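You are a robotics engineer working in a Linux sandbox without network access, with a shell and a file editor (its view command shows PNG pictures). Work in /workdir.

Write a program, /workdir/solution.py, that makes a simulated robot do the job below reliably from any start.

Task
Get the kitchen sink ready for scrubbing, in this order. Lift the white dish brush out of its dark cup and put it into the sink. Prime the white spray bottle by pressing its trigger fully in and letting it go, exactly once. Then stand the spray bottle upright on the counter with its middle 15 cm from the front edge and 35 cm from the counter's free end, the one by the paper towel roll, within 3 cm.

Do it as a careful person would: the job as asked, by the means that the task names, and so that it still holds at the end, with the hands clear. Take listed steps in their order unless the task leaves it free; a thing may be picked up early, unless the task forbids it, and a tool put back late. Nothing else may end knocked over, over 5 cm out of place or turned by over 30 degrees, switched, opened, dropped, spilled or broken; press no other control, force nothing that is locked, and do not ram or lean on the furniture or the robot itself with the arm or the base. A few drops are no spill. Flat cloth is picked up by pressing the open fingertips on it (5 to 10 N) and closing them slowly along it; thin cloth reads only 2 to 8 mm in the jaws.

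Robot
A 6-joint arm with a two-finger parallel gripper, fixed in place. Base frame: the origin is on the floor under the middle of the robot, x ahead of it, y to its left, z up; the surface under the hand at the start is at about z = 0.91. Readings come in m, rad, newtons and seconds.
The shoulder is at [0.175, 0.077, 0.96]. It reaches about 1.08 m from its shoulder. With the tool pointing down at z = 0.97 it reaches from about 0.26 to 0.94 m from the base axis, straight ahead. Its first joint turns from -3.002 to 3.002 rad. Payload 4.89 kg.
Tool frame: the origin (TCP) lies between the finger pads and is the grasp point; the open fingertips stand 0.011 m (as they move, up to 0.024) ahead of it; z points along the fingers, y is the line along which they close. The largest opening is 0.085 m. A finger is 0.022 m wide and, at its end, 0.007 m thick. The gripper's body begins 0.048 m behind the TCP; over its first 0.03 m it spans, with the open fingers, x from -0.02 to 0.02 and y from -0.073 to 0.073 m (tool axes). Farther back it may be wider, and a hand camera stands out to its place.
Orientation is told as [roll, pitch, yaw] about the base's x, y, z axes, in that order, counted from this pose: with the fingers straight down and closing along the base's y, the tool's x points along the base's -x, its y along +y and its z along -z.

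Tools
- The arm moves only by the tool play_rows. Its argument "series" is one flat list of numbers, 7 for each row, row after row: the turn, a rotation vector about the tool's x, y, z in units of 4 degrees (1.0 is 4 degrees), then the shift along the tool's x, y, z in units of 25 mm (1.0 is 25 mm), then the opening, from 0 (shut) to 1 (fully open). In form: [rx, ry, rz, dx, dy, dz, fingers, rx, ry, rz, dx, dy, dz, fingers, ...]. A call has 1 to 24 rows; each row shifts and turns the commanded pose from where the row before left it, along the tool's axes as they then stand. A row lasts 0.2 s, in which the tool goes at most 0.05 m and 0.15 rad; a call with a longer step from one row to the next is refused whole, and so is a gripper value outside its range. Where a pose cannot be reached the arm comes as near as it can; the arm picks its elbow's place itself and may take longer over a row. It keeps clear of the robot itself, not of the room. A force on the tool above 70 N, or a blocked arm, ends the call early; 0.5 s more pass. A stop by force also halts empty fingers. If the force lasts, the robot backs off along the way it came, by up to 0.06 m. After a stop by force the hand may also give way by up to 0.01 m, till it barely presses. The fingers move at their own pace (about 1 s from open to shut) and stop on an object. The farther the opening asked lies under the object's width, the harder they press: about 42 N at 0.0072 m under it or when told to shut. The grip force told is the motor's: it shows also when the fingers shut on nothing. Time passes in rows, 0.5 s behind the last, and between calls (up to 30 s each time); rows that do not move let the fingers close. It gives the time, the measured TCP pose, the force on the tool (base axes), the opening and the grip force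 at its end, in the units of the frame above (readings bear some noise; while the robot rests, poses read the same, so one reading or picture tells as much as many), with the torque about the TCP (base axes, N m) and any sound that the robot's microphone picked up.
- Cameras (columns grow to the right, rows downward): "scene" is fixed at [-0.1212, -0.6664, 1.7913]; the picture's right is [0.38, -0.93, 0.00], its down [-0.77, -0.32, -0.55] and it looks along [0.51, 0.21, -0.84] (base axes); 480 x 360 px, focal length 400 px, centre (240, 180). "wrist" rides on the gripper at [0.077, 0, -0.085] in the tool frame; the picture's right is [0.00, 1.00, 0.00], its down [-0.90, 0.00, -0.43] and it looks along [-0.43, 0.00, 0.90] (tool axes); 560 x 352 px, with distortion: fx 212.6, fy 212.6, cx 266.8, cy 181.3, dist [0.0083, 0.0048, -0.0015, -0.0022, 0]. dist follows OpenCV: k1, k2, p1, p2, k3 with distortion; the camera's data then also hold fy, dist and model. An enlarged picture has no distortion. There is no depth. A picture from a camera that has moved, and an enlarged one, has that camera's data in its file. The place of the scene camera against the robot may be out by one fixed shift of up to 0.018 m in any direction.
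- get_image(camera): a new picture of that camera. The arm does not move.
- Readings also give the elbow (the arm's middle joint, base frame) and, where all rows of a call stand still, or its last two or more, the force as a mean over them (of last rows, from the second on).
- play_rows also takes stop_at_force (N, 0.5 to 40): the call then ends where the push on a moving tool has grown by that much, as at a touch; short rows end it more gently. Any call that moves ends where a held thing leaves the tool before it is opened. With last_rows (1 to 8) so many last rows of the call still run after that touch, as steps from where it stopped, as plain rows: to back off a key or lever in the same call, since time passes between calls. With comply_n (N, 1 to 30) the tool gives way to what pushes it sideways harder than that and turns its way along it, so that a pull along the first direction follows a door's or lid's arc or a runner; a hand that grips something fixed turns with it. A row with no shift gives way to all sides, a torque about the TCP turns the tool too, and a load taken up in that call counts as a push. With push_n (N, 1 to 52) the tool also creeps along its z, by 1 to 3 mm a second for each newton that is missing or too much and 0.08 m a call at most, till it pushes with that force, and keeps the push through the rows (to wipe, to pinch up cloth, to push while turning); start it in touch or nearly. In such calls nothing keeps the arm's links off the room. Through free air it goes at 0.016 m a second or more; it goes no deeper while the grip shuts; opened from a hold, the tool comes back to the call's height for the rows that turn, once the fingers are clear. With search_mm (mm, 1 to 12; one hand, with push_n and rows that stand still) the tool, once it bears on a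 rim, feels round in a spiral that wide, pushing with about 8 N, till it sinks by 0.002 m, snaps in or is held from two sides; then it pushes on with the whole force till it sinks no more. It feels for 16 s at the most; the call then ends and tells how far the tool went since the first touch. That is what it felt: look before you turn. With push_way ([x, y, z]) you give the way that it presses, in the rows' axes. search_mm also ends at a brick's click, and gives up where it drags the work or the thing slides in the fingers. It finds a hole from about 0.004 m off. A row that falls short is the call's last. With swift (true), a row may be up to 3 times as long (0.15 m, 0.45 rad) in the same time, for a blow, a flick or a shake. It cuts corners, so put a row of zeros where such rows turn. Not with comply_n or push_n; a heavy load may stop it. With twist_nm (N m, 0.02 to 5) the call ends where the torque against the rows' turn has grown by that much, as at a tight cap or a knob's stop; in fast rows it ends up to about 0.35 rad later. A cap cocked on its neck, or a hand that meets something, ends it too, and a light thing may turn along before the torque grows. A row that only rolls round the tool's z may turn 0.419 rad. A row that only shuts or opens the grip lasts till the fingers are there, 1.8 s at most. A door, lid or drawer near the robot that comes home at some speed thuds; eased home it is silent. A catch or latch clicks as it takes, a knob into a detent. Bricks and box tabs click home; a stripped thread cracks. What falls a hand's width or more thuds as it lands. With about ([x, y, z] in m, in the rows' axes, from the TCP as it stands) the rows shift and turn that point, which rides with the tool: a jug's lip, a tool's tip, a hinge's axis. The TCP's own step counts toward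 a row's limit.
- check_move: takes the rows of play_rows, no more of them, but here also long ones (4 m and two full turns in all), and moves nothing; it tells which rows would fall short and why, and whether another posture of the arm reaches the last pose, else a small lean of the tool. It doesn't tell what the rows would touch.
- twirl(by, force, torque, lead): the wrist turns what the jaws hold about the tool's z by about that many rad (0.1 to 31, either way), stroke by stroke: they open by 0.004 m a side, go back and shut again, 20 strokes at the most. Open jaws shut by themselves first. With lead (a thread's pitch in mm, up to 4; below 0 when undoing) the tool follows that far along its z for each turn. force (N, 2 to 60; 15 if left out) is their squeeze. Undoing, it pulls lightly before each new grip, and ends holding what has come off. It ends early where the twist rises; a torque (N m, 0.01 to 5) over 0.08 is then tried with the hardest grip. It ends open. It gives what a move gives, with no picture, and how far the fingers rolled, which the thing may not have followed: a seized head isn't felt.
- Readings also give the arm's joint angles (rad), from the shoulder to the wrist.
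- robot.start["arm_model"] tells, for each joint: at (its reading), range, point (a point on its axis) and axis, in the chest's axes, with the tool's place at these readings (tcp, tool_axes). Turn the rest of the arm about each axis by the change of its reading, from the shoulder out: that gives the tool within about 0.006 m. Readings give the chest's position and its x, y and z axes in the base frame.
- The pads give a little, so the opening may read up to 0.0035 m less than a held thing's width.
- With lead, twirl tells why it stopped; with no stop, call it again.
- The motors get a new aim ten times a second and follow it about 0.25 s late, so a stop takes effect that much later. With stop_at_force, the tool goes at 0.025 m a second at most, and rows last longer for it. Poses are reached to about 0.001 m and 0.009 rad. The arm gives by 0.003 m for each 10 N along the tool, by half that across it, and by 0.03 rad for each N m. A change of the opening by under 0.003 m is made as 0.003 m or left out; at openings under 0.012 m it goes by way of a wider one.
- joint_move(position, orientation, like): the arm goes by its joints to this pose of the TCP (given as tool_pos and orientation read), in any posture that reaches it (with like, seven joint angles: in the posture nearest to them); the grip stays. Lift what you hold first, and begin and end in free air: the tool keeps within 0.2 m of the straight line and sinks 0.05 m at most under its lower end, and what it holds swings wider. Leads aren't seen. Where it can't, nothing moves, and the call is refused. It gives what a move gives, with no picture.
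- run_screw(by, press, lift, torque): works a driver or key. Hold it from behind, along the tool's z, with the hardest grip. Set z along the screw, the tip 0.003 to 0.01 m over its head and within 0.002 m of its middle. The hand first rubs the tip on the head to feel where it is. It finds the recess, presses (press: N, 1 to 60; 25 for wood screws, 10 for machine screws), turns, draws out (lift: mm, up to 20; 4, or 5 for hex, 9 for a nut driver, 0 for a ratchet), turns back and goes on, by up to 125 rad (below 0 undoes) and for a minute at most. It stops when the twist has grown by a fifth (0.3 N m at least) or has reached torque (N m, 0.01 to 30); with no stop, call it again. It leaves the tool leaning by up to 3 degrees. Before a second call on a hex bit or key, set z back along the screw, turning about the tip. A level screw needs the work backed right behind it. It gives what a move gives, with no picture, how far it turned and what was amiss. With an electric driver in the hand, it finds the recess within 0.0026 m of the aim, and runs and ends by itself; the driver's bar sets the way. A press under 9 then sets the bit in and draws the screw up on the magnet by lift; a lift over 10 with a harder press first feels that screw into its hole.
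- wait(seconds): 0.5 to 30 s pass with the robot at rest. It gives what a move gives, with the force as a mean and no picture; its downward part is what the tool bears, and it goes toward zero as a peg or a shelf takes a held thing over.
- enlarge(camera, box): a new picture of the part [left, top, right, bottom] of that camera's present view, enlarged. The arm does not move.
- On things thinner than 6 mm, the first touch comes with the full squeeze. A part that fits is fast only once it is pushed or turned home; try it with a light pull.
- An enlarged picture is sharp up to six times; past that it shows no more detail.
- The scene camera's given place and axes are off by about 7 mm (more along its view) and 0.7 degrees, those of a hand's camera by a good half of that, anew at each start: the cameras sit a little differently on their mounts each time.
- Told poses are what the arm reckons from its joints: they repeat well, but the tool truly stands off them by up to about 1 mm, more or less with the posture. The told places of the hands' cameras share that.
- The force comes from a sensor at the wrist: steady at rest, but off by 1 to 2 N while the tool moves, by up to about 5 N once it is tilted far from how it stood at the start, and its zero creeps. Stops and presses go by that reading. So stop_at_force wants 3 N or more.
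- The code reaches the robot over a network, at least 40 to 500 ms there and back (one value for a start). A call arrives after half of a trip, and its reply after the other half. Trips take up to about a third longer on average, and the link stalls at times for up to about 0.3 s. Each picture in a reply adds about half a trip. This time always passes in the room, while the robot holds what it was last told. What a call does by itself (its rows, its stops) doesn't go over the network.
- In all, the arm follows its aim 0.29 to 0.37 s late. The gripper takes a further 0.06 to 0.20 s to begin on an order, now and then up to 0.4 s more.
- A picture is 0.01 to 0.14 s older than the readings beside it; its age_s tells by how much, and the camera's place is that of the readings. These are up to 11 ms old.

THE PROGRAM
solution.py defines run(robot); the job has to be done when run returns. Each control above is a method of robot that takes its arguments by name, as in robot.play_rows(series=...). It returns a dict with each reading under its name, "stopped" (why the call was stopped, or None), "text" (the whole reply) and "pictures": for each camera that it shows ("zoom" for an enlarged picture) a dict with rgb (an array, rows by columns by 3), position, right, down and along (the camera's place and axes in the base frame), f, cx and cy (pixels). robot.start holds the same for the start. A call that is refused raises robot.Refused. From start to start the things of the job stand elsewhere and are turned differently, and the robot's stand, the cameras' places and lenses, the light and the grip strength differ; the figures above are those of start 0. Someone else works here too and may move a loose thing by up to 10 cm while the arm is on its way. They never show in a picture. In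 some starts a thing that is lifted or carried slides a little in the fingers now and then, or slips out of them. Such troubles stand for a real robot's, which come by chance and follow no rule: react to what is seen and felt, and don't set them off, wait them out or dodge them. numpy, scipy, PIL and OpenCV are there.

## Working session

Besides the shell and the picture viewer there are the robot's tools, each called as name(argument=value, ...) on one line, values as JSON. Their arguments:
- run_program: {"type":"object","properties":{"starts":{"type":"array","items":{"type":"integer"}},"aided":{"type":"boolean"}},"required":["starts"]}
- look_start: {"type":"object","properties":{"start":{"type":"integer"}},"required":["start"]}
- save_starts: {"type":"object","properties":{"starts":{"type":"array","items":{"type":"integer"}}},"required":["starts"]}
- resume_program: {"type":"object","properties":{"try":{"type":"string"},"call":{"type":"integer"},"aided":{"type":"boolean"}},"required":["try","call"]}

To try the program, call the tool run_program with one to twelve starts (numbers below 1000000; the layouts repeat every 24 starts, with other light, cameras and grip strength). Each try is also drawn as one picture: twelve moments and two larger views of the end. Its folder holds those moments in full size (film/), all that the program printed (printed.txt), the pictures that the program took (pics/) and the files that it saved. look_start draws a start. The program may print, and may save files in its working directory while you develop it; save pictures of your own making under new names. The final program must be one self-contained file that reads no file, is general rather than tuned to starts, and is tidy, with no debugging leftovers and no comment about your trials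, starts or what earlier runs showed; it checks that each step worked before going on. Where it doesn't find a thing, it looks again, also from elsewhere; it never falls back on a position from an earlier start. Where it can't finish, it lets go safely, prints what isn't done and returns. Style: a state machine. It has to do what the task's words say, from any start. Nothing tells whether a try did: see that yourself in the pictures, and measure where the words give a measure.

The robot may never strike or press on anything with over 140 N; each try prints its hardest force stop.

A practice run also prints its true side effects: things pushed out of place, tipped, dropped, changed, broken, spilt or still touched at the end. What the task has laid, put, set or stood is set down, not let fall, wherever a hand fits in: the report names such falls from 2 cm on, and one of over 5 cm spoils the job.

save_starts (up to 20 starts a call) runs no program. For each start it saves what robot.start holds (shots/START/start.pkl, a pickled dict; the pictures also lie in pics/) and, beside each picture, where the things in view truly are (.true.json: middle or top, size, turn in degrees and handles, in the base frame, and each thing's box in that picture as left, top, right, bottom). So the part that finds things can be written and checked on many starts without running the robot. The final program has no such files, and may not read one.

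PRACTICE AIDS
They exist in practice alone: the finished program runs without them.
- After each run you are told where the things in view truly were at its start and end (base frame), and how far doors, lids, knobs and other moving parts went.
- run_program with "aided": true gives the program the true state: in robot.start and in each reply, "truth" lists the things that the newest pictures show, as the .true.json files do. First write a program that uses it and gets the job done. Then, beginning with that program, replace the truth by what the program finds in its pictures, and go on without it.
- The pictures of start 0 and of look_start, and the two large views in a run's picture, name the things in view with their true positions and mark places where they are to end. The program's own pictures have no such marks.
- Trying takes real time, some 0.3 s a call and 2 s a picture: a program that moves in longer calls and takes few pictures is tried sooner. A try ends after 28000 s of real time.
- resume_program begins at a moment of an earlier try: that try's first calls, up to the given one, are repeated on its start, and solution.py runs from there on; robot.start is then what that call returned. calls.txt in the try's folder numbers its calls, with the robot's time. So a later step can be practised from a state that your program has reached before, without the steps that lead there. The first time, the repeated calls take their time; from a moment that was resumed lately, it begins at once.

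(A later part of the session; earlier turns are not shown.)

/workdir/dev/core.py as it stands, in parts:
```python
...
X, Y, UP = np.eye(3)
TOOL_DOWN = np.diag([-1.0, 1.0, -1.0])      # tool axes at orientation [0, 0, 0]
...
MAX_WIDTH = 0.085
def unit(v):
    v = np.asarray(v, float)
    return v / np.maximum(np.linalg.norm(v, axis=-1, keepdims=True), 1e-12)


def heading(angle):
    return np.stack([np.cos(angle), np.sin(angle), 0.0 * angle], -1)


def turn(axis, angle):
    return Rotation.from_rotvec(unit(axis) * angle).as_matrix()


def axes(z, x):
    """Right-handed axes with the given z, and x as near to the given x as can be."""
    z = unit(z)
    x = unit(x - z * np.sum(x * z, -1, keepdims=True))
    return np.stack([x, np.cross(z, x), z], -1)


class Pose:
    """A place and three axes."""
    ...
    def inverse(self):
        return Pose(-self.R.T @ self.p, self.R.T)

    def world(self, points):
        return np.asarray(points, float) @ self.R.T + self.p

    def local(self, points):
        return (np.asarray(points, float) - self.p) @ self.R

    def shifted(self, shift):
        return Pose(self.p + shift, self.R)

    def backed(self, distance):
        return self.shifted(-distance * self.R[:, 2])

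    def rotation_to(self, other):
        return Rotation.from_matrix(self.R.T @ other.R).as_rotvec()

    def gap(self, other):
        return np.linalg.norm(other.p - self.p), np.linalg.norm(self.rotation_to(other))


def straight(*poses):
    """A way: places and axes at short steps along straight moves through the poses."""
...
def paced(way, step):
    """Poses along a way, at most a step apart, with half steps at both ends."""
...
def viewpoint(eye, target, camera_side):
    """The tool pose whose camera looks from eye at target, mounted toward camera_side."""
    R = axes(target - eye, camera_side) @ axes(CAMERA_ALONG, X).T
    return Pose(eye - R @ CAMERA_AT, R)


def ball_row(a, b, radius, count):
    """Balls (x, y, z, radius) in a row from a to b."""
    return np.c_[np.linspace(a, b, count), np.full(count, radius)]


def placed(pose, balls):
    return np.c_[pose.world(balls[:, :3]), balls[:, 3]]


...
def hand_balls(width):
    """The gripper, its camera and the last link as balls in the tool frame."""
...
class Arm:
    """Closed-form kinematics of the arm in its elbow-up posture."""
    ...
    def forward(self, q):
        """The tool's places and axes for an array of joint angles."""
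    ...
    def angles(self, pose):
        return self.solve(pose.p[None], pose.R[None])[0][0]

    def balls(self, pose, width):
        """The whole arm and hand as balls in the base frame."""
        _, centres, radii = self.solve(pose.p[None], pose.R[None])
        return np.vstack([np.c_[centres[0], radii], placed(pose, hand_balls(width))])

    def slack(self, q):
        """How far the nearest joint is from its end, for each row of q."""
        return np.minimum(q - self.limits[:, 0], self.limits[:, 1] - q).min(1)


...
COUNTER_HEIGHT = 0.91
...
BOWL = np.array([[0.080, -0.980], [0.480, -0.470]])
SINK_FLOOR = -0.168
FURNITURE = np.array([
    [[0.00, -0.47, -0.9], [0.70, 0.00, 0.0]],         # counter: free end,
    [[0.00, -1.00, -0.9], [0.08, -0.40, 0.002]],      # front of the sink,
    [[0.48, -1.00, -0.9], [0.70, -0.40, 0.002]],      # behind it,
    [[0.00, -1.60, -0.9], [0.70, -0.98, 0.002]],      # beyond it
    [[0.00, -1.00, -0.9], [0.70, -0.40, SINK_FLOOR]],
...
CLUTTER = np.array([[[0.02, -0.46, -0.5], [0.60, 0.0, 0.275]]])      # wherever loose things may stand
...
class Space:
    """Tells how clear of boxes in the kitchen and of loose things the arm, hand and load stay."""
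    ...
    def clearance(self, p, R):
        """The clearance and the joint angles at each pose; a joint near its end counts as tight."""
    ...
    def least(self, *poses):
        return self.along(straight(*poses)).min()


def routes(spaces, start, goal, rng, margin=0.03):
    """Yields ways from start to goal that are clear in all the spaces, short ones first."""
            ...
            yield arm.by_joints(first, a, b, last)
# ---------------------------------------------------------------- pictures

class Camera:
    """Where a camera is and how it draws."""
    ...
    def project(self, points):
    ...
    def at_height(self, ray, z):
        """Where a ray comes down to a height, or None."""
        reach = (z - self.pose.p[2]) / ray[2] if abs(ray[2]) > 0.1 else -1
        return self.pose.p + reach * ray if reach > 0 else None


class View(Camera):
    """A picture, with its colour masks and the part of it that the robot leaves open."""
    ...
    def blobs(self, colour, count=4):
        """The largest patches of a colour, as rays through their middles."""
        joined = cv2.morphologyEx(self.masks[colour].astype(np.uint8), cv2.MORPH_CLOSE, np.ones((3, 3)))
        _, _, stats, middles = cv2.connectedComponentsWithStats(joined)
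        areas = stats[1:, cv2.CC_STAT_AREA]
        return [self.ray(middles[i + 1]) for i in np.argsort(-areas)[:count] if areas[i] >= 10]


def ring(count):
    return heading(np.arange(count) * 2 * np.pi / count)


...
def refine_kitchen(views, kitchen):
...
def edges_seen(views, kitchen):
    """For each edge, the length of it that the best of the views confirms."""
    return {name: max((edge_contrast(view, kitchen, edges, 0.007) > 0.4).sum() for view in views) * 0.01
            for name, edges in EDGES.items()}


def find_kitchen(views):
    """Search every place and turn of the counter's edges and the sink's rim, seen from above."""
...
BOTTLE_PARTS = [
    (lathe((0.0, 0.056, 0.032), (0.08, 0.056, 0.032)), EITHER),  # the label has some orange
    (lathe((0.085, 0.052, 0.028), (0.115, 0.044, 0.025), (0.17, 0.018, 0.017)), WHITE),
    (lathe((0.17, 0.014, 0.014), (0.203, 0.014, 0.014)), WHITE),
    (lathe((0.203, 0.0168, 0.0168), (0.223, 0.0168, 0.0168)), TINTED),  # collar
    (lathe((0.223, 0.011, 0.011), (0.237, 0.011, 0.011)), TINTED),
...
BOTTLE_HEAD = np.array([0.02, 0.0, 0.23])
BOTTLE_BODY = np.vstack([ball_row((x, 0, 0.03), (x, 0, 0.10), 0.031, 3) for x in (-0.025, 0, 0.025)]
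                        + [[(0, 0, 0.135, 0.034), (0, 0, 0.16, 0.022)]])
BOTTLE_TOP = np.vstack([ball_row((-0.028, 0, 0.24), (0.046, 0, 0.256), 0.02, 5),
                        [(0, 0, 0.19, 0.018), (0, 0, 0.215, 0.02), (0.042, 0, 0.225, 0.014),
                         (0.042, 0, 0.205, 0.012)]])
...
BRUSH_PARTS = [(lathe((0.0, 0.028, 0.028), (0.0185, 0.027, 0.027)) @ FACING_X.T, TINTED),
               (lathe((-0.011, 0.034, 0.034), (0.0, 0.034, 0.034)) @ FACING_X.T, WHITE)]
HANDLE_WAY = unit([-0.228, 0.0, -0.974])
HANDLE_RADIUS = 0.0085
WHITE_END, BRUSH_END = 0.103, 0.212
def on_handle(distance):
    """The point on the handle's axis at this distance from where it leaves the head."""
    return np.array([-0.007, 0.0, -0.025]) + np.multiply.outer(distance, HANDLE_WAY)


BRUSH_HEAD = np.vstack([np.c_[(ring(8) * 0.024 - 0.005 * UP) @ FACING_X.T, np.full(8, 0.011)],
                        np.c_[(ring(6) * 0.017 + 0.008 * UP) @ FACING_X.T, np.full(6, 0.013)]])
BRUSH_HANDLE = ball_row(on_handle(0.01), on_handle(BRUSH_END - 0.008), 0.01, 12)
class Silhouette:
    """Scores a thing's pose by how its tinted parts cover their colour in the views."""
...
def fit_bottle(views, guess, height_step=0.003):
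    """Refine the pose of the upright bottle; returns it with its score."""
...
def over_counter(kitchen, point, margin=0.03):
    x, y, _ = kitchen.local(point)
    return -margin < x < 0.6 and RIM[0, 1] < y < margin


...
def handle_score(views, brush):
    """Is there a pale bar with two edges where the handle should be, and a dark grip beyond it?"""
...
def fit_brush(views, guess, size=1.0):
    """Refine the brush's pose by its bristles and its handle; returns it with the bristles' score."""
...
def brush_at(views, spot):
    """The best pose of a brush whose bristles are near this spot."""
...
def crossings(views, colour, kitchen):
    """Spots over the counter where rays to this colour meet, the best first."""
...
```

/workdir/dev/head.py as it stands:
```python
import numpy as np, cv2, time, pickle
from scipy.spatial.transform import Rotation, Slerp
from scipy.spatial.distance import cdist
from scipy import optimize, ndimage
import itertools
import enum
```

View /workdir/dev/m.png

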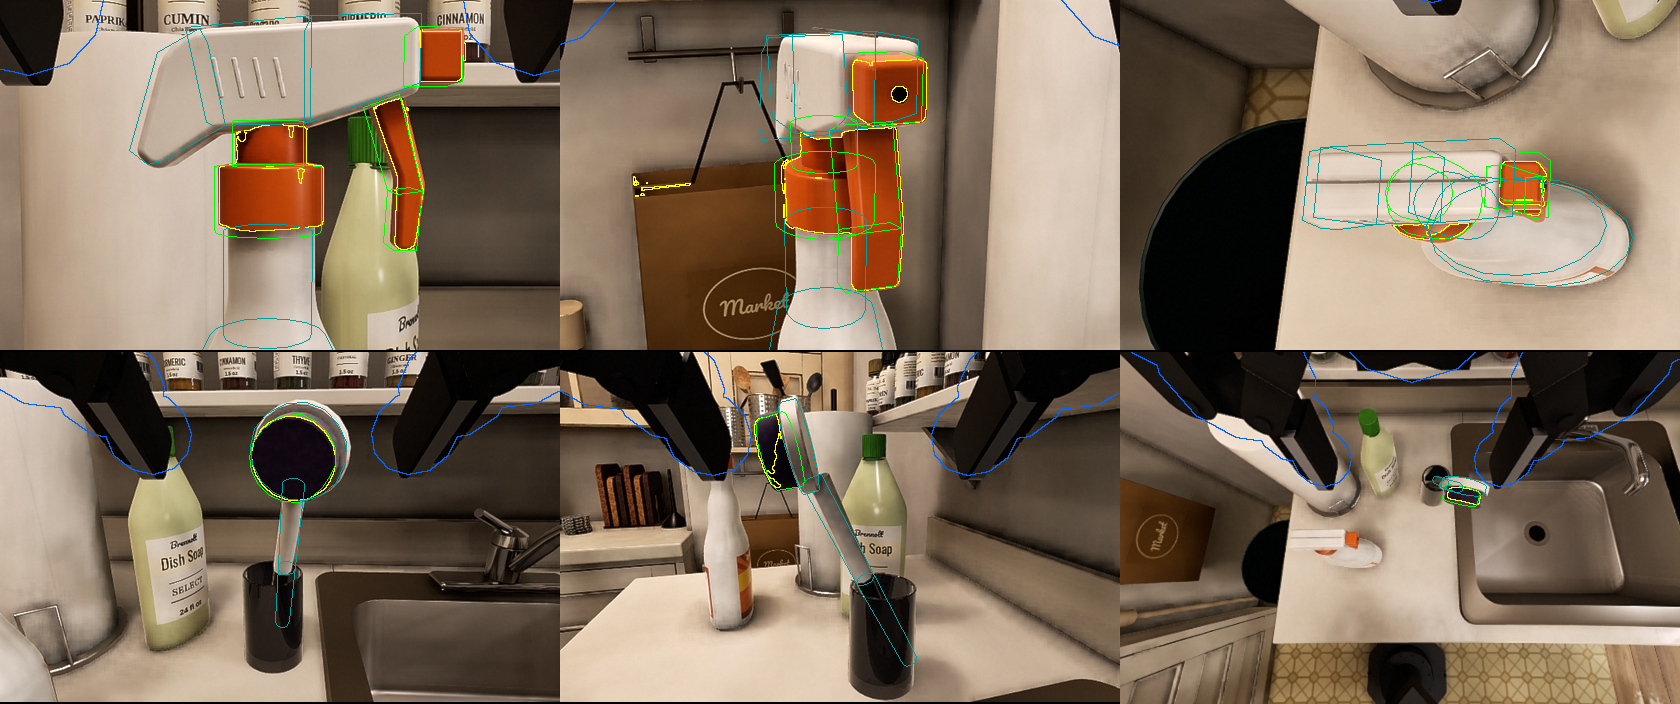

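```bash
cd /workdir && cat > src/e_hand.py <<'E'
# ---------------------------------------------------------------- driving the robot

FAST, CAREFUL, SLOW, CREEP = 0.04, 0.02, 0.005, 0.002  # metres a row
MAX_ROWS = 24
TOUCH = 5.0  # newtons


class Trouble(Exception):
    """A step didn't work out."""


class Hand:
    """The robot's arm, gripper and cameras, with the latest readings."""

    def __init__(self, robot):
        self.robot, self.arm = robot, Arm(robot.start)
        self.read(robot.start)
        self.opening = min(self.width, MAX_WIDTH)
        self.camera = Camera(robot.start["pictures"]["wrist"])
        self.mount = self.pose.inverse() @ self.camera.pose

    def read(self, reply):
        turned = Rotation.from_euler("xyz", reply["orientation"]).as_matrix()
        self.pose = Pose(reply["tool_pos"], turned @ TOOL_DOWN)
        self.width, self.force = reply["width"], np.array(reply["contact_force"])
        self.stopped = reply.get("stopped")

    def series(self, poses, openings):
        rows = [np.r_[a.rotation_to(b) / np.radians(4), a.local(b.p) / 0.025, opening / MAX_WIDTH]
                for a, b, opening in zip([self.pose, *poses], poses, openings)]
        return np.concatenate(rows).tolist()

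    def play(self, poses, openings, **options):
        reply = self.robot.play_rows(series=self.series(poses, openings), **options)
        self.read(reply)
        self.opening = openings[-1]
        if "out of reach" in reply["text"]:
            raise Trouble("the arm fell short")

    def can_follow(self, way):
        picks = np.linspace(0, len(way[0]) - 1, MAX_ROWS + 1).astype(int)[1:]
        poses = [Pose(way[0][i], way[1][i]) for i in picks]
        try:
            reply = self.robot.check_move(series=self.series(poses, [self.opening] * len(poses)))
        except self.robot.Refused:
            return False
        return "fall short" not in reply["text"]

    def follow(self, way, step, **options):
        """Go along a way; tells whether the end was reached without a stop."""
        poses = paced(way, step)
        for first in range(0, len(poses), MAX_ROWS):
            part = poses[first:first + MAX_ROWS]
            self.play(part, [self.opening] * len(part), **options)
            if self.stopped:
                return False
        return True

    def move(self, goal, step, **options):
        """Go straight to a pose, where nothing should stop the hand."""
        if not self.follow(straight(self.pose, goal), step, **options):
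            raise Trouble(self.stopped)

    def lower(self, depth):
        """Creep down till something bears the hand or its load; tells whether it did."""
        return not self.follow(straight(self.pose, self.pose.shifted(-depth * UP)), CREEP,
                               stop_at_force=TOUCH)

    def grip(self, *openings):
        """Take the fingers through these openings, where the hand stands."""
        self.play([self.pose] * len(openings), openings)

    def holds(self):
        return self.opening == 0 and self.width > 0.008

    def as_view(self, picture):
        return View(picture, self.arm.balls(self.pose, self.width))

    def view(self, camera="wrist"):
        return self.as_view(self.robot.get_image(camera=camera)["pictures"][camera])

    def close_view(self, centre, radius):
        """The hand camera's picture, enlarged on a ball if that is in sight."""
        self.camera.pose = self.pose @ self.mount
        window = self.camera.window(centre, radius)
        if window is None:
            return self.view()
        reply = self.robot.enlarge(camera="wrist", box=np.concatenate(window).tolist())
        return self.as_view(reply["pictures"]["zoom"])


E
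cat > src/f_grasp.py <<'E'
# ---------------------------------------------------------------- ways to take and put things

def brush_grasps():
    """Tool poses in the brush's frame that pinch its head between bristles and back."""
    for lean in np.radians(np.arange(45, 110, 10)):
        for side, flip in itertools.product((-1, 1), repeat=2):
            z = side * np.sin(lean) * Y - np.cos(lean) * UP
            yield Pose([0.004, 0, 0], axes(z, flip * UP)).backed(0.006)


def lying_brush(spot, yaw, roll):
    """The brush with head and tail both on a level top, its head over a spot of that top."""
    way = heading(yaw)
    R = turn(way, roll) @ axes(way, UP) @ axes(HANDLE_WAY, X).T
    head, tail = np.vstack([points for points, _ in BRUSH_PARTS]), on_handle(BRUSH_END)
    for _ in range(3):
        excess = tail @ R[2] - HANDLE_RADIUS - (head @ R[2]).min()
        R = turn(np.cross(UP, way), excess / np.linalg.norm(tail)) @ R
    return Pose(spot - UP * (head @ R[2]).min(), R)


def trigger_grasps():
    """Tool poses in the bottle's frame with one finger before the trigger and one behind the neck."""
    for tilt, side, flip in itertools.product(np.radians([25, 15, 35]), (-1, 1), (-1, 1)):
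        z = side * np.cos(tilt) * Y - np.sin(tilt) * UP
        yield Pose([0.015, 0, 0.196], axes(z, flip * UP)).backed(0.002)


def bottle_grasps():
    """Tool poses in the bottle's frame that take its head from above, by the flat sides."""
    for lean, flip in itertools.product(np.radians([0, -15, 15]), (-1, 1)):
        yield Pose([0, 0, 0.254], axes(np.sin(lean) * X - np.cos(lean) * UP, flip * X))


E
cat > src/g_job.py <<'E'
# ---------------------------------------------------------------- the job

BOTTLE_GOAL = np.array([0.15, -0.35, 0.0])  # in the kitchen's frame
CUP_HEIGHT = 0.10
CUP = ball_row((0, 0, 0.025), (0, 0, 0.075), 0.042, 3)
SOAP = np.vstack([ball_row((0, 0, 0.04), (0, 0, 0.15), 0.047, 4), ball_row((0, 0, 0.2), (0, 0, 0.235), 0.025, 2)])
STAND_OFF = 0.08  # where an approach begins
# Sides to look from: (angle from the counter's front toward its free end, angle above level).
SIDES = np.radians([(0, 50), (-70, 45), (0, 85), (50, 50), (-35, 65), (-20, 30)])


class State(enum.Enum):
    SURVEY = enum.auto()
    FIND_BRUSH = enum.auto()
    TAKE_BRUSH = enum.auto()
    LAY_BRUSH = enum.auto()
    CHECK_BRUSH = enum.auto()
    FIND_BOTTLE = enum.auto()
    PRIME = enum.auto()
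    TAKE_BOTTLE = enum.auto()
    STAND_BOTTLE = enum.auto()
    CHECK_BOTTLE = enum.auto()
    DONE = enum.auto()


class Job:
    """What is known of the room, and a method for each state that returns the next one."""

    def __init__(self, robot):
        self.hand = Hand(robot)
        self.arm = self.hand.arm
        self.rng = np.random.default_rng(0)
        self.views = [self.hand.as_view(picture) for picture in robot.start["pictures"].values()]
        self.kitchen = self.bottle = self.brush = self.cup = self.soap = None
        self.held = None  # the held thing's pose in the tool frame
        self.brush_laid = self.primed = self.bottle_stood = False

    # ---- keeping clear

    def space(self, width=None, load=(), without=()):
        shapes = {"bottle": (self.bottle, BOTTLE_BODY), "sprayer": (self.bottle, BOTTLE_TOP),
                  "brush": (self.brush, np.vstack([BRUSH_HEAD, BRUSH_HANDLE])),
                  "cup": (self.cup, CUP), "soap": (self.soap, SOAP)}
        things = [placed(pose, balls) for name, (pose, balls) in shapes.items()
                  if pose is not None and name not in without]
        tool = np.vstack([hand_balls(self.hand.width if width is None else width), *load])
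        return Space(self.arm, self.kitchen, FURNITURE, things, tool)

    def above_clutter(self, tool):
        return Space(self.arm, self.kitchen, CLUTTER, [], tool)

    def travel(self, goal, space=None, step=FAST):
        """Go to a pose through free air, if it can be done over the top of the loose things."""
        hand, space = self.hand, space or self.space()
        for spaces in ([space, self.above_clutter(space.tool)], [space]):
            for way in itertools.islice(routes(spaces, hand.pose, goal, self.rng), 4):
                if hand.can_follow(way):
                    if not hand.follow(way, step):
                        raise Trouble(hand.stopped)
                    return
        raise Trouble("no clear way")

    def face(self, target, side, distance):
        """Bring the hand camera to look at a target, as nearly from this side as there is room."""
        count = 300
        off = self.rng.normal(size=(count, 3)) * np.linspace(0, 0.4, count)[:, None]
        ways = heading(np.pi - side[0]) * np.cos(side[1]) + UP * np.sin(side[1]) + off
        poses = [viewpoint(target + distance * self.kitchen.R @ unit(way), target, self.rng.normal(size=3))
                 for way in ways]
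        p, R = np.array([pose.p for pose in poses]), np.array([pose.R for pose in poses])
        space = self.space(MAX_WIDTH)
        clear, q = space.clearance(p, R)
        clear = np.minimum(clear, self.above_clutter(space.tool).clearance(p, R)[0] + 0.015)
        cost = (np.linalg.norm(off, axis=1) + 20 * np.maximum(0.06 - clear, 0)
                + 0.12 * np.linalg.norm(q - self.arm.angles(self.hand.pose), axis=1))
        cost[clear < 0.03] = np.inf
        if np.isinf(cost.min()):
            raise Trouble("no place to look from")
        self.travel(poses[cost.argmin()])

    # ---- looking

    def look_round(self):
        """Take both cameras' pictures and note roughly where the bottle and the soap stand."""
        scene, wrist = self.hand.view("scene"), self.hand.view()
        self.views = [scene, wrist]
        self.note_things(self.views)

    def note_things(self, views):
        for view in views:
            bottle, score = find_bottle([view], self.kitchen)
            if score > 0.45:
                self.bottle = bottle
            for ray in view.blobs("green", 2):
                cap = view.at_height(ray, COUNTER_HEIGHT + 0.238)
                if cap is not None and over_counter(self.kitchen, cap):
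                    self.soap = Pose(cap - 0.238 * UP, np.eye(3))
                    break

    # ---- the states

    def survey(self):
        self.kitchen = find_kitchen(self.views)
        self.note_things(self.views)
        if self.hand.opening < MAX_WIDTH - 0.003:
            self.hand.grip(MAX_WIDTH)
        wrist_views = []
        for side in np.radians([(0, 72), (-50, 60), (30, 60), (0, 50)]):
            self.face(self.kitchen.world([0.16, -0.36, 0.0]), side, 0.55)
            wrist_views.append(self.hand.view())
            self.kitchen = refine_kitchen(wrist_views, self.kitchen)
            seen = edges_seen(wrist_views, self.kitchen)
            log("edges", seen)
            if min(seen["front"], seen["rim"]) < 0.3 or seen["end"] < 0.1:
                self.kitchen = find_kitchen(self.views + wrist_views)
            elif len(wrist_views) > 1:
                self.views += wrist_views
                self.note_things(wrist_views)
                return State.FIND_BRUSH
        raise Trouble("the counter's edges weren't made out")

    def find_brush(self):
        for side, other_side in zip(SIDES[::2], SIDES[1::2]):
            for spot in crossings(self.views, "purple", self.kitchen)[:1]:
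                close = []
                for look_from in (side, other_side):
                    self.face(spot, look_from, 0.3)
                    close.append(self.hand.close_view(spot, 0.13))
                spot = next(iter(crossings(close, "purple", self.kitchen)), None)
                if spot is not None:
                    brush, score = brush_at(close, spot)
                    log("brush", self, brush, score, handle_score(close, brush), close)
                    if score > 0.55:
                        self.brush, self.views = brush, close
                        self.cup = cup_under(brush)
                        return State.TAKE_BRUSH
            self.face(self.kitchen.world([0.25, -0.45, 0.05]), side, 0.55)
            self.look_round()
        raise Trouble("the brush wasn't found")

    def drawn_out(self, grasp):
        """Where a grasp gets to when the brush is drawn up along its handle, clear of the cup."""
        way = unit(UP - self.brush.R @ HANDLE_WAY)
        rise = COUNTER_HEIGHT + CUP_HEIGHT + 0.045 - self.brush.world(on_handle(BRUSH_END))[2]
        return grasp.shifted(way * rise / way[2])

    def place_in_sink(self, held):
        """The best tool pose for laying down the brush as it is held, and how good it is."""
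        spots = self.kitchen.world([(x, y, SINK_FLOOR) for x in (0.17, 0.21, 0.25)
                                    for y in (-0.58, -0.63, -0.68, -0.78, -0.84)])
        poses, costs = [], []
        for yaw, roll in itertools.product(np.radians(np.arange(0, 360, 15)), repeat=2):
            brush = lying_brush(np.zeros(3), yaw, roll)
            tool = brush @ held.inverse()
            if tool.R[2, 2] < -0.7:
                for spot in spots:
                    tail = self.kitchen.local(spot + brush.world(on_handle(BRUSH_END)))[:2]
                    if (np.abs(tail - BOWL.mean(0)) < np.diff(BOWL, axis=0)[0] / 2 - 0.06).all():
                        poses.append(tool.shifted(spot))
                        costs.append(brush.p[2] + 0.02 * np.linalg.norm(spot - self.brush.p))
        if not poses:
            return None, -1.0
        p, R = np.array([pose.p for pose in poses]), np.array([pose.R for pose in poses])
        space = self.space(0.06, without=["brush"])
        low = space.clearance(p, R)[0]
        clear, q = space.clearance(p + 0.04 * UP, R)
        clear = np.minimum(clear, space.clearance(p + 0.1 * UP, R)[0])
        start = self.arm.angles(self.brush @ held.inverse())
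        worth = np.minimum(clear, 0.04) - costs - 0.004 * np.linalg.norm(q - start, axis=1)
        worth[(low < 0.002) | (clear < 0.02)] = -1.0
        return poses[worth.argmax()], worth.max()

    def take_brush(self):
        hand = self.hand
        space = self.space(MAX_WIDTH, without=["brush"])

        def room(grasp):
            pose = self.brush @ grasp
            return min(space.least(pose.backed(STAND_OFF), pose, self.drawn_out(pose)), 0.04)

        grasps = [grasp for grasp in sorted(brush_grasps(), key=room)[::-1][:8] if room(grasp) > 0.01]
        if not grasps:
            raise Trouble("no room to take the brush")
        grasp = max(grasps, key=lambda g: room(g) + self.place_in_sink(g.inverse())[1])
        log("grasp", self, self.brush @ grasp, room(grasp), self.place_in_sink(grasp.inverse())[1])
        self.travel((self.brush @ grasp).backed(STAND_OFF))
        self.confirm_brush()
        hand.move(self.brush @ grasp, SLOW, stop_at_force=TOUCH)
        self.confirm_brush()
        hand.grip(0.05, 0.04, 0.03, 0, 0, 0)
        log("gripped", hand.width, hand.force)
        if not hand.holds():
            raise Trouble("the fingers missed the brush")
        self.held = grasp.inverse()
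        hand.move(self.drawn_out(hand.pose), SLOW, stop_at_force=2 * TOUCH)
        log("drawn", hand.width, hand.force)
        return State.LAY_BRUSH

    def confirm_brush(self):
        view = self.hand.close_view(self.brush.p, 0.08)
        brush, _ = fit_brush([*self.views, view], self.brush)
        score = Silhouette([view], BRUSH_PARTS, "purple", brush.p, 0.06).score(brush)
        log("confirm brush", self, brush, score, [view])
        if score < 0.35 or brush.gap(self.brush)[0] > 0.015:
            raise Trouble("the brush isn't where it was")
        self.brush = brush

    def lay_brush(self):
        hand = self.hand
        place, worth = self.place_in_sink(self.held)
        if worth < -0.5:
            raise Trouble("no room to lay the brush down")
        log("place", self, place, worth)
        load = placed(self.held, np.vstack([BRUSH_HEAD, BRUSH_HANDLE]))
        self.travel(place.shifted(0.07 * UP), self.space(load=[load], without=["brush"]), CAREFUL)
        log("peek", self)
        hand.move(place.shifted(0.025 * UP), SLOW, stop_at_force=TOUCH)
        if not hand.lower(0.045) or not hand.holds():
            raise Trouble("the brush didn't come to rest")
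        log("touched", hand.pose.p[2] - place.p[2], hand.force, hand.width)
        self.brush = hand.pose @ self.held
        hand.grip(*np.linspace(hand.width, 0.06, 8))
        self.held = None
        hand.move(hand.pose.backed(0.03).shifted(0.07 * UP), SLOW * 2)
        hand.grip(MAX_WIDTH)
        return State.CHECK_BRUSH

    def check_brush(self):
        for side in SIDES[[2, 0]]:
            self.face(self.brush.p, side, 0.38)
            self.look_round()
        self.brush_laid = True
        return State.FIND_BOTTLE

    def find_bottle(self):
        for side, other_side in zip(SIDES[::2], SIDES[1::2]):
            if self.bottle is not None:
                spot, close = self.bottle.world(BOTTLE_HEAD), []
                for look_from in (other_side, side):
                    self.face(spot, look_from, 0.27)
                    close.append(self.hand.close_view(spot, 0.11))
                bottle, score = find_bottle(close, self.kitchen)
                log("bottle", self, bottle, score, close)
                if score > 0.5:
                    self.bottle, self.views = bottle, close
                    return State.TAKE_BOTTLE if self.primed else State.PRIME
            self.face(self.kitchen.world([0.15, -0.25, 0.1]), side, 0.5)
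            self.look_round()
        raise Trouble("the bottle wasn't found")

    def confirm_bottle(self):
        view = self.hand.close_view(self.bottle.world(BOTTLE_HEAD), 0.065)
        bottle, score = fit_bottle([view], self.bottle)
        log("confirm bottle", self, bottle, score, [view])
        shift, turned = bottle.gap(self.bottle)
        if score < 0.5 or shift > 0.015 or turned > 0.3:
            raise Trouble("the bottle isn't where it was")
        self.bottle = bottle

    def at_bottle(self, grasp):
        return Pose([*self.bottle.p[:2], COUNTER_HEIGHT], self.bottle.R) @ grasp

    def prime(self):
        hand = self.hand
        space = self.space(MAX_WIDTH, without=["sprayer", "bottle"])
        rooms = [(min(space.least(self.at_bottle(g).backed(STAND_OFF), self.at_bottle(g)), 0.04), g)
                 for g in trigger_grasps()]
        room, grasp = max(rooms, key=lambda r: r[0])
        log("grasp", self, self.at_bottle(grasp), room)
        if room < 0.01:
            raise Trouble("no room at the trigger")
        self.travel(self.at_bottle(grasp).backed(STAND_OFF))
        self.confirm_bottle()
        hand.move(self.at_bottle(grasp), SLOW, stop_at_force=TOUCH)
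        self.confirm_bottle()
        centred = self.at_bottle(grasp)
        hand.move(centred, SLOW)
        widths = [0.078, 0.071, 0.065, 0.061, 0.057, 0.053, 0.049]
        stroke = [centred.shifted(self.bottle.R[:, 0] * np.clip((w - 0.063) / 2, -0.006, 0)) for w in widths]
        hand.play(stroke + stroke[-1:] * 5, widths + [0.04] + [0.0] * 4)
        pressed = hand.width
        log("pressed", pressed, hand.force)
        hand.play(stroke[::-1] + [centred], widths[::-1] + [MAX_WIDTH])
        self.primed = 0.043 < pressed < 0.056
        hand.move(centred.backed(STAND_OFF), 2 * SLOW)
        if not self.primed:
            raise Trouble("the trigger didn't go in")
        self.confirm_bottle()
        return State.TAKE_BOTTLE

    def take_bottle(self):
        hand = self.hand
        space = self.space(MAX_WIDTH, without=["sprayer", "bottle"])
        shift = self.kitchen.world(BOTTLE_GOAL) - self.at_bottle(Pose(np.zeros(3), np.eye(3))).p
        now = self.arm.angles(hand.pose)

        def room(grasp):
            pose = self.at_bottle(grasp)
            return min(space.least(pose.backed(STAND_OFF), pose, pose.shifted(shift),
                                   pose.shifted(shift).backed(STAND_OFF)), 0.04)

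        grasp = max(bottle_grasps(), key=lambda g: room(g) - 0.3 * (1 + g.R[2, 2])
                    - 0.001 * np.linalg.norm(self.arm.angles(self.at_bottle(g)) - now))
        log("grasp", self, self.at_bottle(grasp), room(grasp))
        if room(grasp) < 0.01:
            raise Trouble("no room to take the bottle")
        self.travel(self.at_bottle(grasp).backed(STAND_OFF))
        self.confirm_bottle()
        hand.move(self.at_bottle(grasp), SLOW, stop_at_force=TOUCH)
        self.confirm_bottle()
        hand.move(self.at_bottle(grasp), SLOW)
        hand.grip(0.06, 0.045, 0.035, 0.028, 0.022, 0, 0, 0)
        log("gripped", hand.width, hand.force)
        if not 0.015 < hand.width < 0.036:
            raise Trouble("the fingers missed the bottle")
        self.held = grasp.inverse()
        return State.STAND_BOTTLE

    def stand_bottle(self):
        hand, lift = self.hand, 0.02
        place = hand.pose.shifted(self.kitchen.world(BOTTLE_GOAL) - (hand.pose @ self.held).p)
        hand.move(hand.pose.shifted(lift * UP), SLOW)
        log("lifted", hand.width, hand.force)
        hand.move(place.shifted(lift * UP), SLOW, stop_at_force=TOUCH)
        if not hand.lower(lift + 0.015) or not hand.holds():
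            raise Trouble("the bottle didn't come to stand")
        log("touched", hand.pose.p[2] - place.p[2], hand.force, hand.width)
        self.bottle = hand.pose @ self.held
        hand.grip(*np.linspace(hand.width, 0.045, 5), MAX_WIDTH)
        self.held = None
        hand.move(hand.pose.backed(STAND_OFF), 2 * SLOW)
        return State.CHECK_BOTTLE

    def check_bottle(self):
        self.face(self.bottle.world(BOTTLE_HEAD), SIDES[0], 0.3)
        self.confirm_bottle()
        if np.linalg.norm((self.kitchen.local(self.bottle.p) - BOTTLE_GOAL)[:2]) > 0.015:
            return State.TAKE_BOTTLE
        self.bottle_stood = True
        return State.DONE


def cup_under(brush):
    """The cup's pose, if the brush stands in it."""
    way = brush.R @ HANDLE_WAY
    if way[2] > -0.7:
        return None
    neck = brush.world(on_handle(0.0))
    inside = neck + way * (COUNTER_HEIGHT + 0.065 - neck[2]) / way[2]
    return Pose(inside - 0.065 * UP, np.eye(3))


def run(robot):
    job, state = Job(robot), State.SURVEY
    while state is not State.DONE:
        log("STATE", state.name)
        try:
            state = getattr(job, state.name.lower())()
        except Trouble as trouble:
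            print(f"{state.name}: {trouble}")
            return
E
cat > dev/hooks.py <<'E'

# ======== development hooks
import sys; sys.path.insert(0,'/workdir/dev')
_n=[0]; _t0=time.process_time()
_oldinit=View.__init__
def _init(self,picture,balls):
    _oldinit(self,picture,balls); self.rgb=picture['rgb']
View.__init__=_init
def _draw(v,pose,parts,mask):
    im=v.rgb.copy()
    im[cv2.morphologyEx(v.masks[mask].astype(np.uint8),cv2.MORPH_GRADIENT,np.ones((2,2)))>0]=(255,255,0)
    if pose is not None:
        for P,l in parts: cv2.polylines(im,[cv2.convexHull(np.rint(v.project(pose.world(P))).astype(np.int32))],True,(0,255,0) if l==2 else (0,160,160))
    return im
_HP=[(np.vstack([on_handle(a)+ring(12)@axes(HANDLE_WAY,X).T*HANDLE_RADIUS for a in ab]),0) for ab in((0,WHITE_END),(WHITE_END,BRUSH_END))]
def log(tag,*a):
    out=[];job=None;pose=None
    if tag=='peek':
        a[0].hand.view('scene');a[0].hand.view();return
    for x in a:
        if isinstance(x,Job): job=x
        elif isinstance(x,Pose):
            pose=x;L=job.kitchen.inverse()@x
            out.append(f"p={np.round(L.p,3).tolist()} x={np.round(L.R[:,0],2).tolist()} z={np.round(L.R[:,2],2).tolist()}")
        elif isinstance(x,list) and x and isinstance(x[0],View):
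            for v in x:
                _n[0]+=1
                br='brush' in tag
                cv2.imwrite(f'ov{_n[0]:02d}.jpg',_draw(v,pose,BRUSH_PARTS+_HP if br else BOTTLE_PARTS,'purple' if br else 'orange')[...,::-1])
        elif isinstance(x,(float,np.floating)): out.append(f'{x:.4f}')
        elif isinstance(x,np.ndarray): out.append(str(np.round(x,3).tolist()))
        elif isinstance(x,dict): out.append(str({k:round(float(v),2) for k,v in x.items()}))
        else: out.append(str(x))
    if tag=='STATE': out.append(f'cpu {time.process_time()-_t0:.0f}')
    print(tag,*out)
E
cat > dev/build.sh <<'E'
cd /workdir; cat dev/head.py src/[a-y]_*.py dev/hooks.py > dev/core.py; cp dev/core.py solution.py; python3 -c "import sys;sys.path.insert(0,'dev');import core"
E
sh dev/build.sh
```

```text
(no output)
```

run_program(starts=[0], aided=true)

```text
start 0: the program ran to its end; ended at 6 s after 11 calls; force stops 0; side effects: none; picture: runs/011_start0/film.png
truly, at the start (base frame, m): dish brush middle [0.429, -0.577, 1.044], turned -146.0 degrees; kitchen sink middle [0.166, -0.795, 0.826], turned -45.0 degrees; spray bottle trigger middle [0.456, -0.385, 1.135], turned to -0.0 degrees (shut 0.0, open 20.0); spray bottle middle [0.482, -0.36, 1.045], turned 45.0 degrees; kitchen counter top [0.431, -0.346, 0.91], turned -45.0 degrees; paper towel roll middle [0.665, -0.422, 1.058], turned -45.0 degrees; oregano jar middle [0.673, -0.548, 1.25], turned -166.0 degrees; turmeric jar middle [0.626, -0.595, 1.25], turned -156.0 degrees; cumin jar middle [0.719, -0.502, 1.25], turned -133.0 degrees; cinnamon jar middle [0.579, -0.642, 1.25], turned -145.0 degrees; paprika jar middle [0.766, -0.455, 1.25], turned -97.0 degrees; dish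 soap bottle middle [0.579, -0.537, 1.035], turned -75.0 degrees; thyme jar middle [0.533, -0.688, 1.25], turned -103.0 degrees; paper towel stand middle [0.662, -0.421, 1.075], turned 155.0 degrees; chili jar middle [0.486, -0.735, 1.25], turned -148.0 degrees; brush cup middle [0.469, -0.6, 0.96], turned -45.0 degrees
truly, at the end (base frame, m): dish brush middle [0.429, -0.577, 1.044], turned -146.0 degrees; kitchen sink middle [0.166, -0.795, 0.826], turned -45.0 degrees; spray bottle trigger middle [0.456, -0.385, 1.135], turned to -0.0 degrees (shut 0.0, open 20.0); spray bottle middle [0.482, -0.36, 1.045], turned 45.0 degrees; kitchen counter top [0.431, -0.346, 0.91], turned -45.0 degrees; cinnamon jar middle [0.579, -0.642, 1.25], turned -145.0 degrees; thyme jar middle [0.533, -0.688, 1.25], turned -103.0 degrees; turmeric jar middle [0.626, -0.595, 1.25], turned -156.0 degrees; chili jar middle [0.486, -0.735, 1.25], turned -148.0 degrees; oregano jar middle [0.673, -0.548, 1.25], turned -166.0 degrees
truly, parts that move: spray bottle trigger turns from 0 (shut) to 20 (open) degrees: -0 at the start, -0 to -0 on the way, -0 at the end
STATE SURVEY cpu 0
edges {'front': 0.74, 'end': 0.13, 'rim': 1.35}
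SURVEY: no clear way
```

```bash
cd /workdir && cat runs/011_start0/calls.txt | cut -c1-600; ls runs/011_start0/pics
```

```text
1 1.5 s check_move
2 3.5 s play_rows
3 3.6 s get_image
4 4.5 s check_move
5 4.6 s check_move
6 4.8 s check_move
7 5.2 s check_move
8 5.8 s check_move
9 6.0 s check_move
10 6.2 s check_move
11 6.3 s check_move
000_scene.json
000_scene.png
000_wrist.json
000_wrist.png
003_wrist.json
003_wrist.png
```

```bash
cd /workdir && python3 - <<'E'
p='src/e_hand.py';s=open(p).read()
s=s.replace('''        return "fall short" not in reply["text"]''','''        if "fall short" in reply["text"]: log("CHECK", reply["text"][:300], poses[-1].p, poses[-1].R[:, 2], poses[-1].R[:, 0], self.arm.angles(poses[-1]))
        return "fall short" not in reply["text"]''')
open(p,'w').write(s)
E
sh dev/build.sh; python3 - <<'E'
import pickle
st=pickle.load(open('/workdir/shots/0/start.pkl','rb'))
print(st.keys()); print(st['text'][:1500] if 'text' in st else '')
for s in range(24):
    st=pickle.load(open(f'/workdir/shots/{s}/start.pkl','rb'));print(s,st['pictures']['scene']['position'],st['chest position'],st['tool_pos'])
E
```

```text
dict_keys(['stopped', 'text', 'time', 'tool_pos', 'orientation', 'contact_force', 'ft_torque', 'width', 'finger_force', 'joint angles', 'elbow', 'chest position', 'chest axes', 'pictures', 'arm_model'])
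time: 0.0
tool_pos: [0.4293, -0.3095, 1.2579]
orientation: [0.0, 0.0, 0.0]
contact_force: [0.0, 0.0, 0.0]
ft_torque: [0.0, 0.0, 0.0]
width: 0.0851
finger_force: 0.1
joint angles: [-0.979, -0.028, 0.0, 1.302, 1.272, 1.571, -0.979]
elbow: [0.0589, 0.0139, 1.3851]
chest position: [-0.0001, -0.0, 0.9599]
chest axes: [[1.0, 0.0, 0.0], [0.0, 1.0, 0.0], [0.0, 0.0, 1.0]]
0 [-0.1212 -0.6664  1.7913] [-0.0001, -0.0, 0.9599] [0.4293, -0.3095, 1.2579]
1 [-0.2577 -0.8845  1.6336] [0.0001, 0.0001, 0.9601] [-0.0431, -0.5589, 1.156]
2 [-0.5016 -0.557   1.9988] [0.0001, -0.0001, 0.96] [0.215, -0.3236, 1.2741]
3 [-0.531  -0.886   1.8804] [0.0, 0.0, 0.9599] [0.2669, -0.392, 1.2284]
4 [-0.0944 -0.9986  1.6607] [0.0, 0.0002, 0.9599] [0.3847, -0.3514, 1.278]
5 [0.166  0.4826 1.5126] [-0.0002, 0.0001, 0.9602] [0.4493, -0.1527, 1.2572]
6 [-0.2403 -0.5753  1.731 ] [-0.0002, -0.0001, 0.9602] [0.5134, -0.2252, 1.2015]
7 [-0.4968 -0.8556  1.883 ] [-0.0001, 0.0001, 0.9602] [0.4592, -0.3207, 1.1989]
8 [0.3748 0.4508 1.877 ] [0.0, -0.0001, 0.9599] [0.1559, -0.4625, 1.185]
9 [ 0.2188 -0.7942  1.5291] [0.0, 0.0001, 0.9598] [0.462, -0.1062, 1.2655]
10 [-0.1582 -0.9411  1.8144] [0.0001, 0.0, 0.9599] [-0.1216, -0.7664, 1.1548]
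11 [-0.0919 -0.8812  1.7875] [0.0002, -0.0, 0.9601] [0.3034, -0.4089, 1.2384]
12 [0.4855 0.1545 1.5365] [0.0001, -0.0, 0.96] [0.1854, -0.437, 1.2312]
13 [-0.2197 -0.8702  1.8092] [-0.0001, 0.0, 0.96] [-0.1403, -0.7633, 1.1558]
14 [-0.3485 -0.86    1.5632] [-0.0002, -0.0002, 0.9601] [0.5096, -0.2337, 1.2114]
15 [-0.1507 -1.0344  1.4981] [-0.0, 0.0001, 0.96] [0.2061, -0.4269, 1.2479]
16 [-0.223  -0.9952  1.5625] [0.0, -0.0001, 0.96] [-0.0441, -0.5586, 1.2254]
17 [-0.6769 -0.5577  1.848 ] [-0.0002, 0.0001, 0.9602] [0.5105, -0.2323, 1.2205]
18 [-0.1945 -0.4259  1.7719] [-0.0, -0.0, 0.96] [-0.0255, -0.5422, 1.1563]
19 [ 0.0668 -0.5009  1.6978] [0.0001, -0.0001, 0.96] [0.5596, 0.0232, 1.1963]
20 [0.3731 0.1556 1.5798] [0.0001, 0.0001, 0.96] [0.0977, -0.4549, 1.1796]
21 [-0.2719 -0.8894  1.5312] [0.0, -0.0001, 0.96] [0.4467, -0.1745, 1.2331]
22 [-0.4122 -0.9708  1.9452] [0.0001, 0.0002, 0.9601] [0.4268, -0.206, 1.2678]
23 [-0.2718 -0.6306  1.6797] [-0.0002, 0.0001, 0.96] [0.3455, -0.2928, 1.2498]
```

run_program(starts=[0], aided=true)

```text
start 0: the program ran to its end; ended at 6 s after 11 calls; force stops 0; side effects: none; picture: runs/012_start0/film.png
truly, at the start (base frame, m): dish brush middle [0.429, -0.577, 1.044], turned -146.0 degrees; kitchen sink middle [0.166, -0.795, 0.826], turned -45.0 degrees; spray bottle trigger middle [0.456, -0.385, 1.135], turned to -0.0 degrees (shut 0.0, open 20.0); spray bottle middle [0.482, -0.36, 1.045], turned 45.0 degrees; kitchen counter top [0.431, -0.346, 0.91], turned -45.0 degrees; paper towel roll middle [0.665, -0.422, 1.058], turned -45.0 degrees; oregano jar middle [0.673, -0.548, 1.25], turned -166.0 degrees; turmeric jar middle [0.626, -0.595, 1.25], turned -156.0 degrees; cumin jar middle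 [0.719, -0.502, 1.25], turned -133.0 degrees; cinnamon jar middle [0.579, -0.642, 1.25], turned -145.0 degrees; paprika jar middle [0.766, -0.455, 1.25], turned -97.0 degrees; dish soap bottle middle [0.579, -0.537, 1.035], turned -75.0 degrees; thyme jar middle [0.533, -0.688, 1.25], turned -103.0 degrees; paper towel stand middle [0.662, -0.421, 1.075], turned 155.0 degrees; chili jar middle [0.486, -0.735, 1.25], turned -148.0 degrees; brush cup middle [0.469, -0.6, 0.96], turned -45.0 degrees
truly, at the end (base frame, m): dish brush middle [0.429, -0.577, 1.044], turned -146.0 degrees; kitchen sink middle [0.166, -0.795, 0.826], turned -45.0 degrees; spray bottle trigger middle [0.456, -0.385, 1.135], turned to -0.0 degrees (shut 0.0, open 20.0); spray bottle middle [0.482, -0.36, 1.045], turned 45.0 degrees; kitchen counter top [0.431, -0.346, 0.91], turned -45.0 degrees; cinnamon jar middle [0.579, -0.642, 1.25], turned -145.0 degrees; thyme jar middle [0.533, -0.688, 1.25], turned -103.0 degrees; turmeric jar middle [0.626, -0.595, 1.25], turned -156.0 degrees; chili jar middle [0.486, -0.735, 1.25], turned -148.0 degrees; oregano jar middle [0.673, -0.548, 1.25], turned -166.0 degrees
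truly, parts that move: spray bottle trigger turns from 0 (shut) to 20 (open) degrees: -0 at the start, -0 to -0 on the way, -0 at the end
6]
CHECK would fall short: row 23, 24 (row 23: the arm would meet the robot's body; short by 0.007 m and 0.052 rad; no clear posture reaches the last pose from here; it does with the tool turned by [0.262, -0.454, 0.052] rad about the base axes) [0.064, -0.563, 1.244] [0.791, 0.388, -0.473] [0.368, 0.317, 0.874] [-2.046, 0.618, 0.599, 0.237, 1.017, 0.216]
CHECK would fall short: row 23, 24 (row 23: the arm would meet the robot's body; short by 0.013 m and 0.105 rad; no clear posture reaches the last pose from here; it does with the tool turned by [0.262, -0.454, 0.052] rad about the base axes) [0.064, -0.563, 1.244] [0.791, 0.388, -0.473] [0.368, 0.317, 0.874] [-2.046, 0.618, 0.599, 0.237, 1.017, 0.216]
CHECK would fall short: row 24 (row 24: the arm would meet the robot's body; short by 0.036 m and 0.14 rad; no clear posture reaches the last pose from here; it does with the tool turned by [0.262, -0.454, 0.052] rad about the base axes) [0.064, -0.563, 1.244] [0.791, 0.388, -0.473] [0.368, 0.317, 0.874] [-2.046, 0.618, 0.599, 0.237, 1.017, 0.216]
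CHECK would fall short: row 23, 24 (row 23: the arm would meet the robot's body; short by 0.017 m and 0.105 rad; no clear posture reaches the last pose from here; it does with the tool turned by [0.262, -0.454, 0.052] rad about the base axes) [0.064, -0.563, 1.244] [0.791, 0.388, -0.473] [0.368, 0.317, 0.874] [-2.046, 0.618, 0.599, 0.237, 1.017, 0.216]
CHECK would fall short: row 23, 24 (row 23: the arm would meet the robot's body; short by 0.005 m and 0.017 rad; no clear posture reaches the last pose from here; it does with the tool turned by [0.262, -0.454, 0.052] rad about the base axes) [0.064, -0.563, 1.244] [0.791, 0.388, -0.473] [0.368, 0.317, 0.874] [-2.046, 0.618, 0.599, 0.237, 1.017, 0.216]
CHECK would fall short: row 24 (row 24: the arm would meet the robot's body; short by 0.035 m and 0.157 rad; no clear posture reaches the last pose from here; it does with the tool turned by [0.262, -0.454, 0.052] rad about the base axes) [0.064, -0.563, 1.244] [0.791, 0.388, -0.473] [0.368, 0.317, 0.874] [-2.046, 0.618, 0.599, 0.237, 1.017, 0.216]
CHECK would fall short: row 23, 24 (row 23: the arm would meet the robot's body; short by 0.008 m and 0.052 rad; no clear posture reaches the last pose from here; it does with the tool turned by [0.262, -0.454, 0.052] rad about the base axes) [0.064, -0.563, 1.244] [0.791, 0.388, -0.473] [0.368, 0.317, 0.874] [-2.046, 0.618, 0.599, 0.237, 1.017, 0.216]
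SURVEY: no clear way
```

View /workdir/runs/011_start0/film.png

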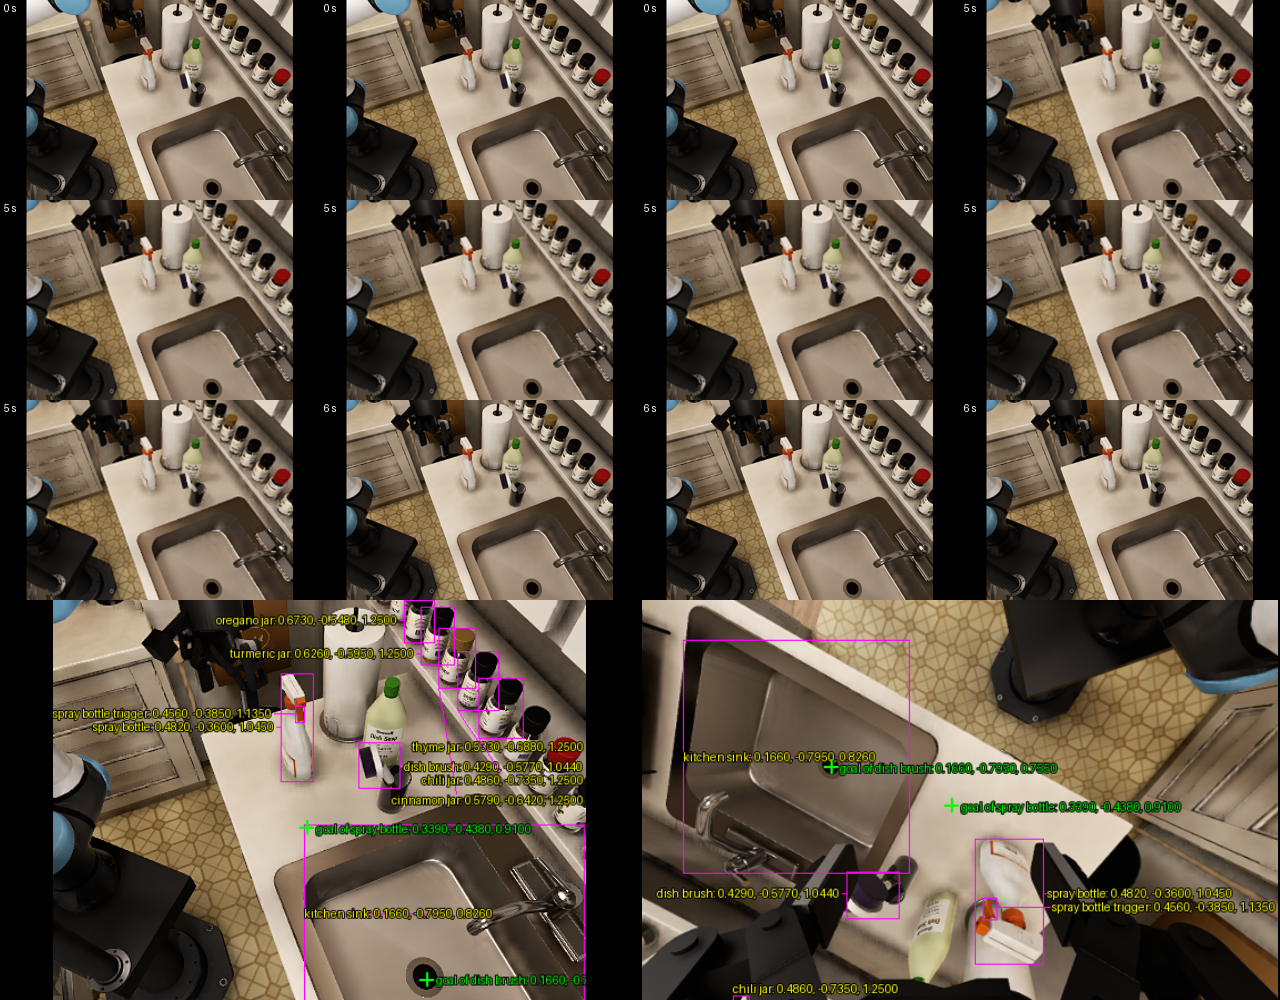

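```bash
cd /workdir && cat > solution.py <<'E'
import sys; sys.path.insert(0,'/workdir/dev')
from core import *
import re
def run(robot):
    h=Hand(robot);arm=h.arm;rng=np.random.default_rng(1);q0=arm.angles(h.pose);out=[]
    n=0
    while n<450:
        via=np.array([rng.uniform(-1.6,-0.3),rng.uniform(0.2,0.7),rng.uniform(0.6,1.2),rng.uniform(0,1.6),rng.uniform(0.8,2.3),rng.uniform(-2,2)])
        q=np.array([rng.uniform(-2.5,0.4),rng.uniform(-0.5,0.9),rng.uniform(0.3,2.3),rng.uniform(-0.6,2.6),rng.uniform(0.4,2.7),rng.uniform(-2.5,2.5)])
        Q=np.vstack([np.linspace(q0,via,7)[1:],np.linspace(via,q,19)[1:]])
        p,R=arm.forward(Q)
        if p[:,2].min()<0.85 or np.hypot(p[-1,0],p[-1,1])>0.75 or arm.slack(Q).min()<0.05: continue
        n+=1
        try: t=robot.check_move(series=h.series([Pose(a,b) for a,b in zip(p,R)],[0.085]*24))['text']
        except robot.Refused as e: t='refused '+str(e)
        out.append((Q,t))
    pickle.dump(out,open('oracle.pkl','wb'))
E
```

```text
(no output)
```

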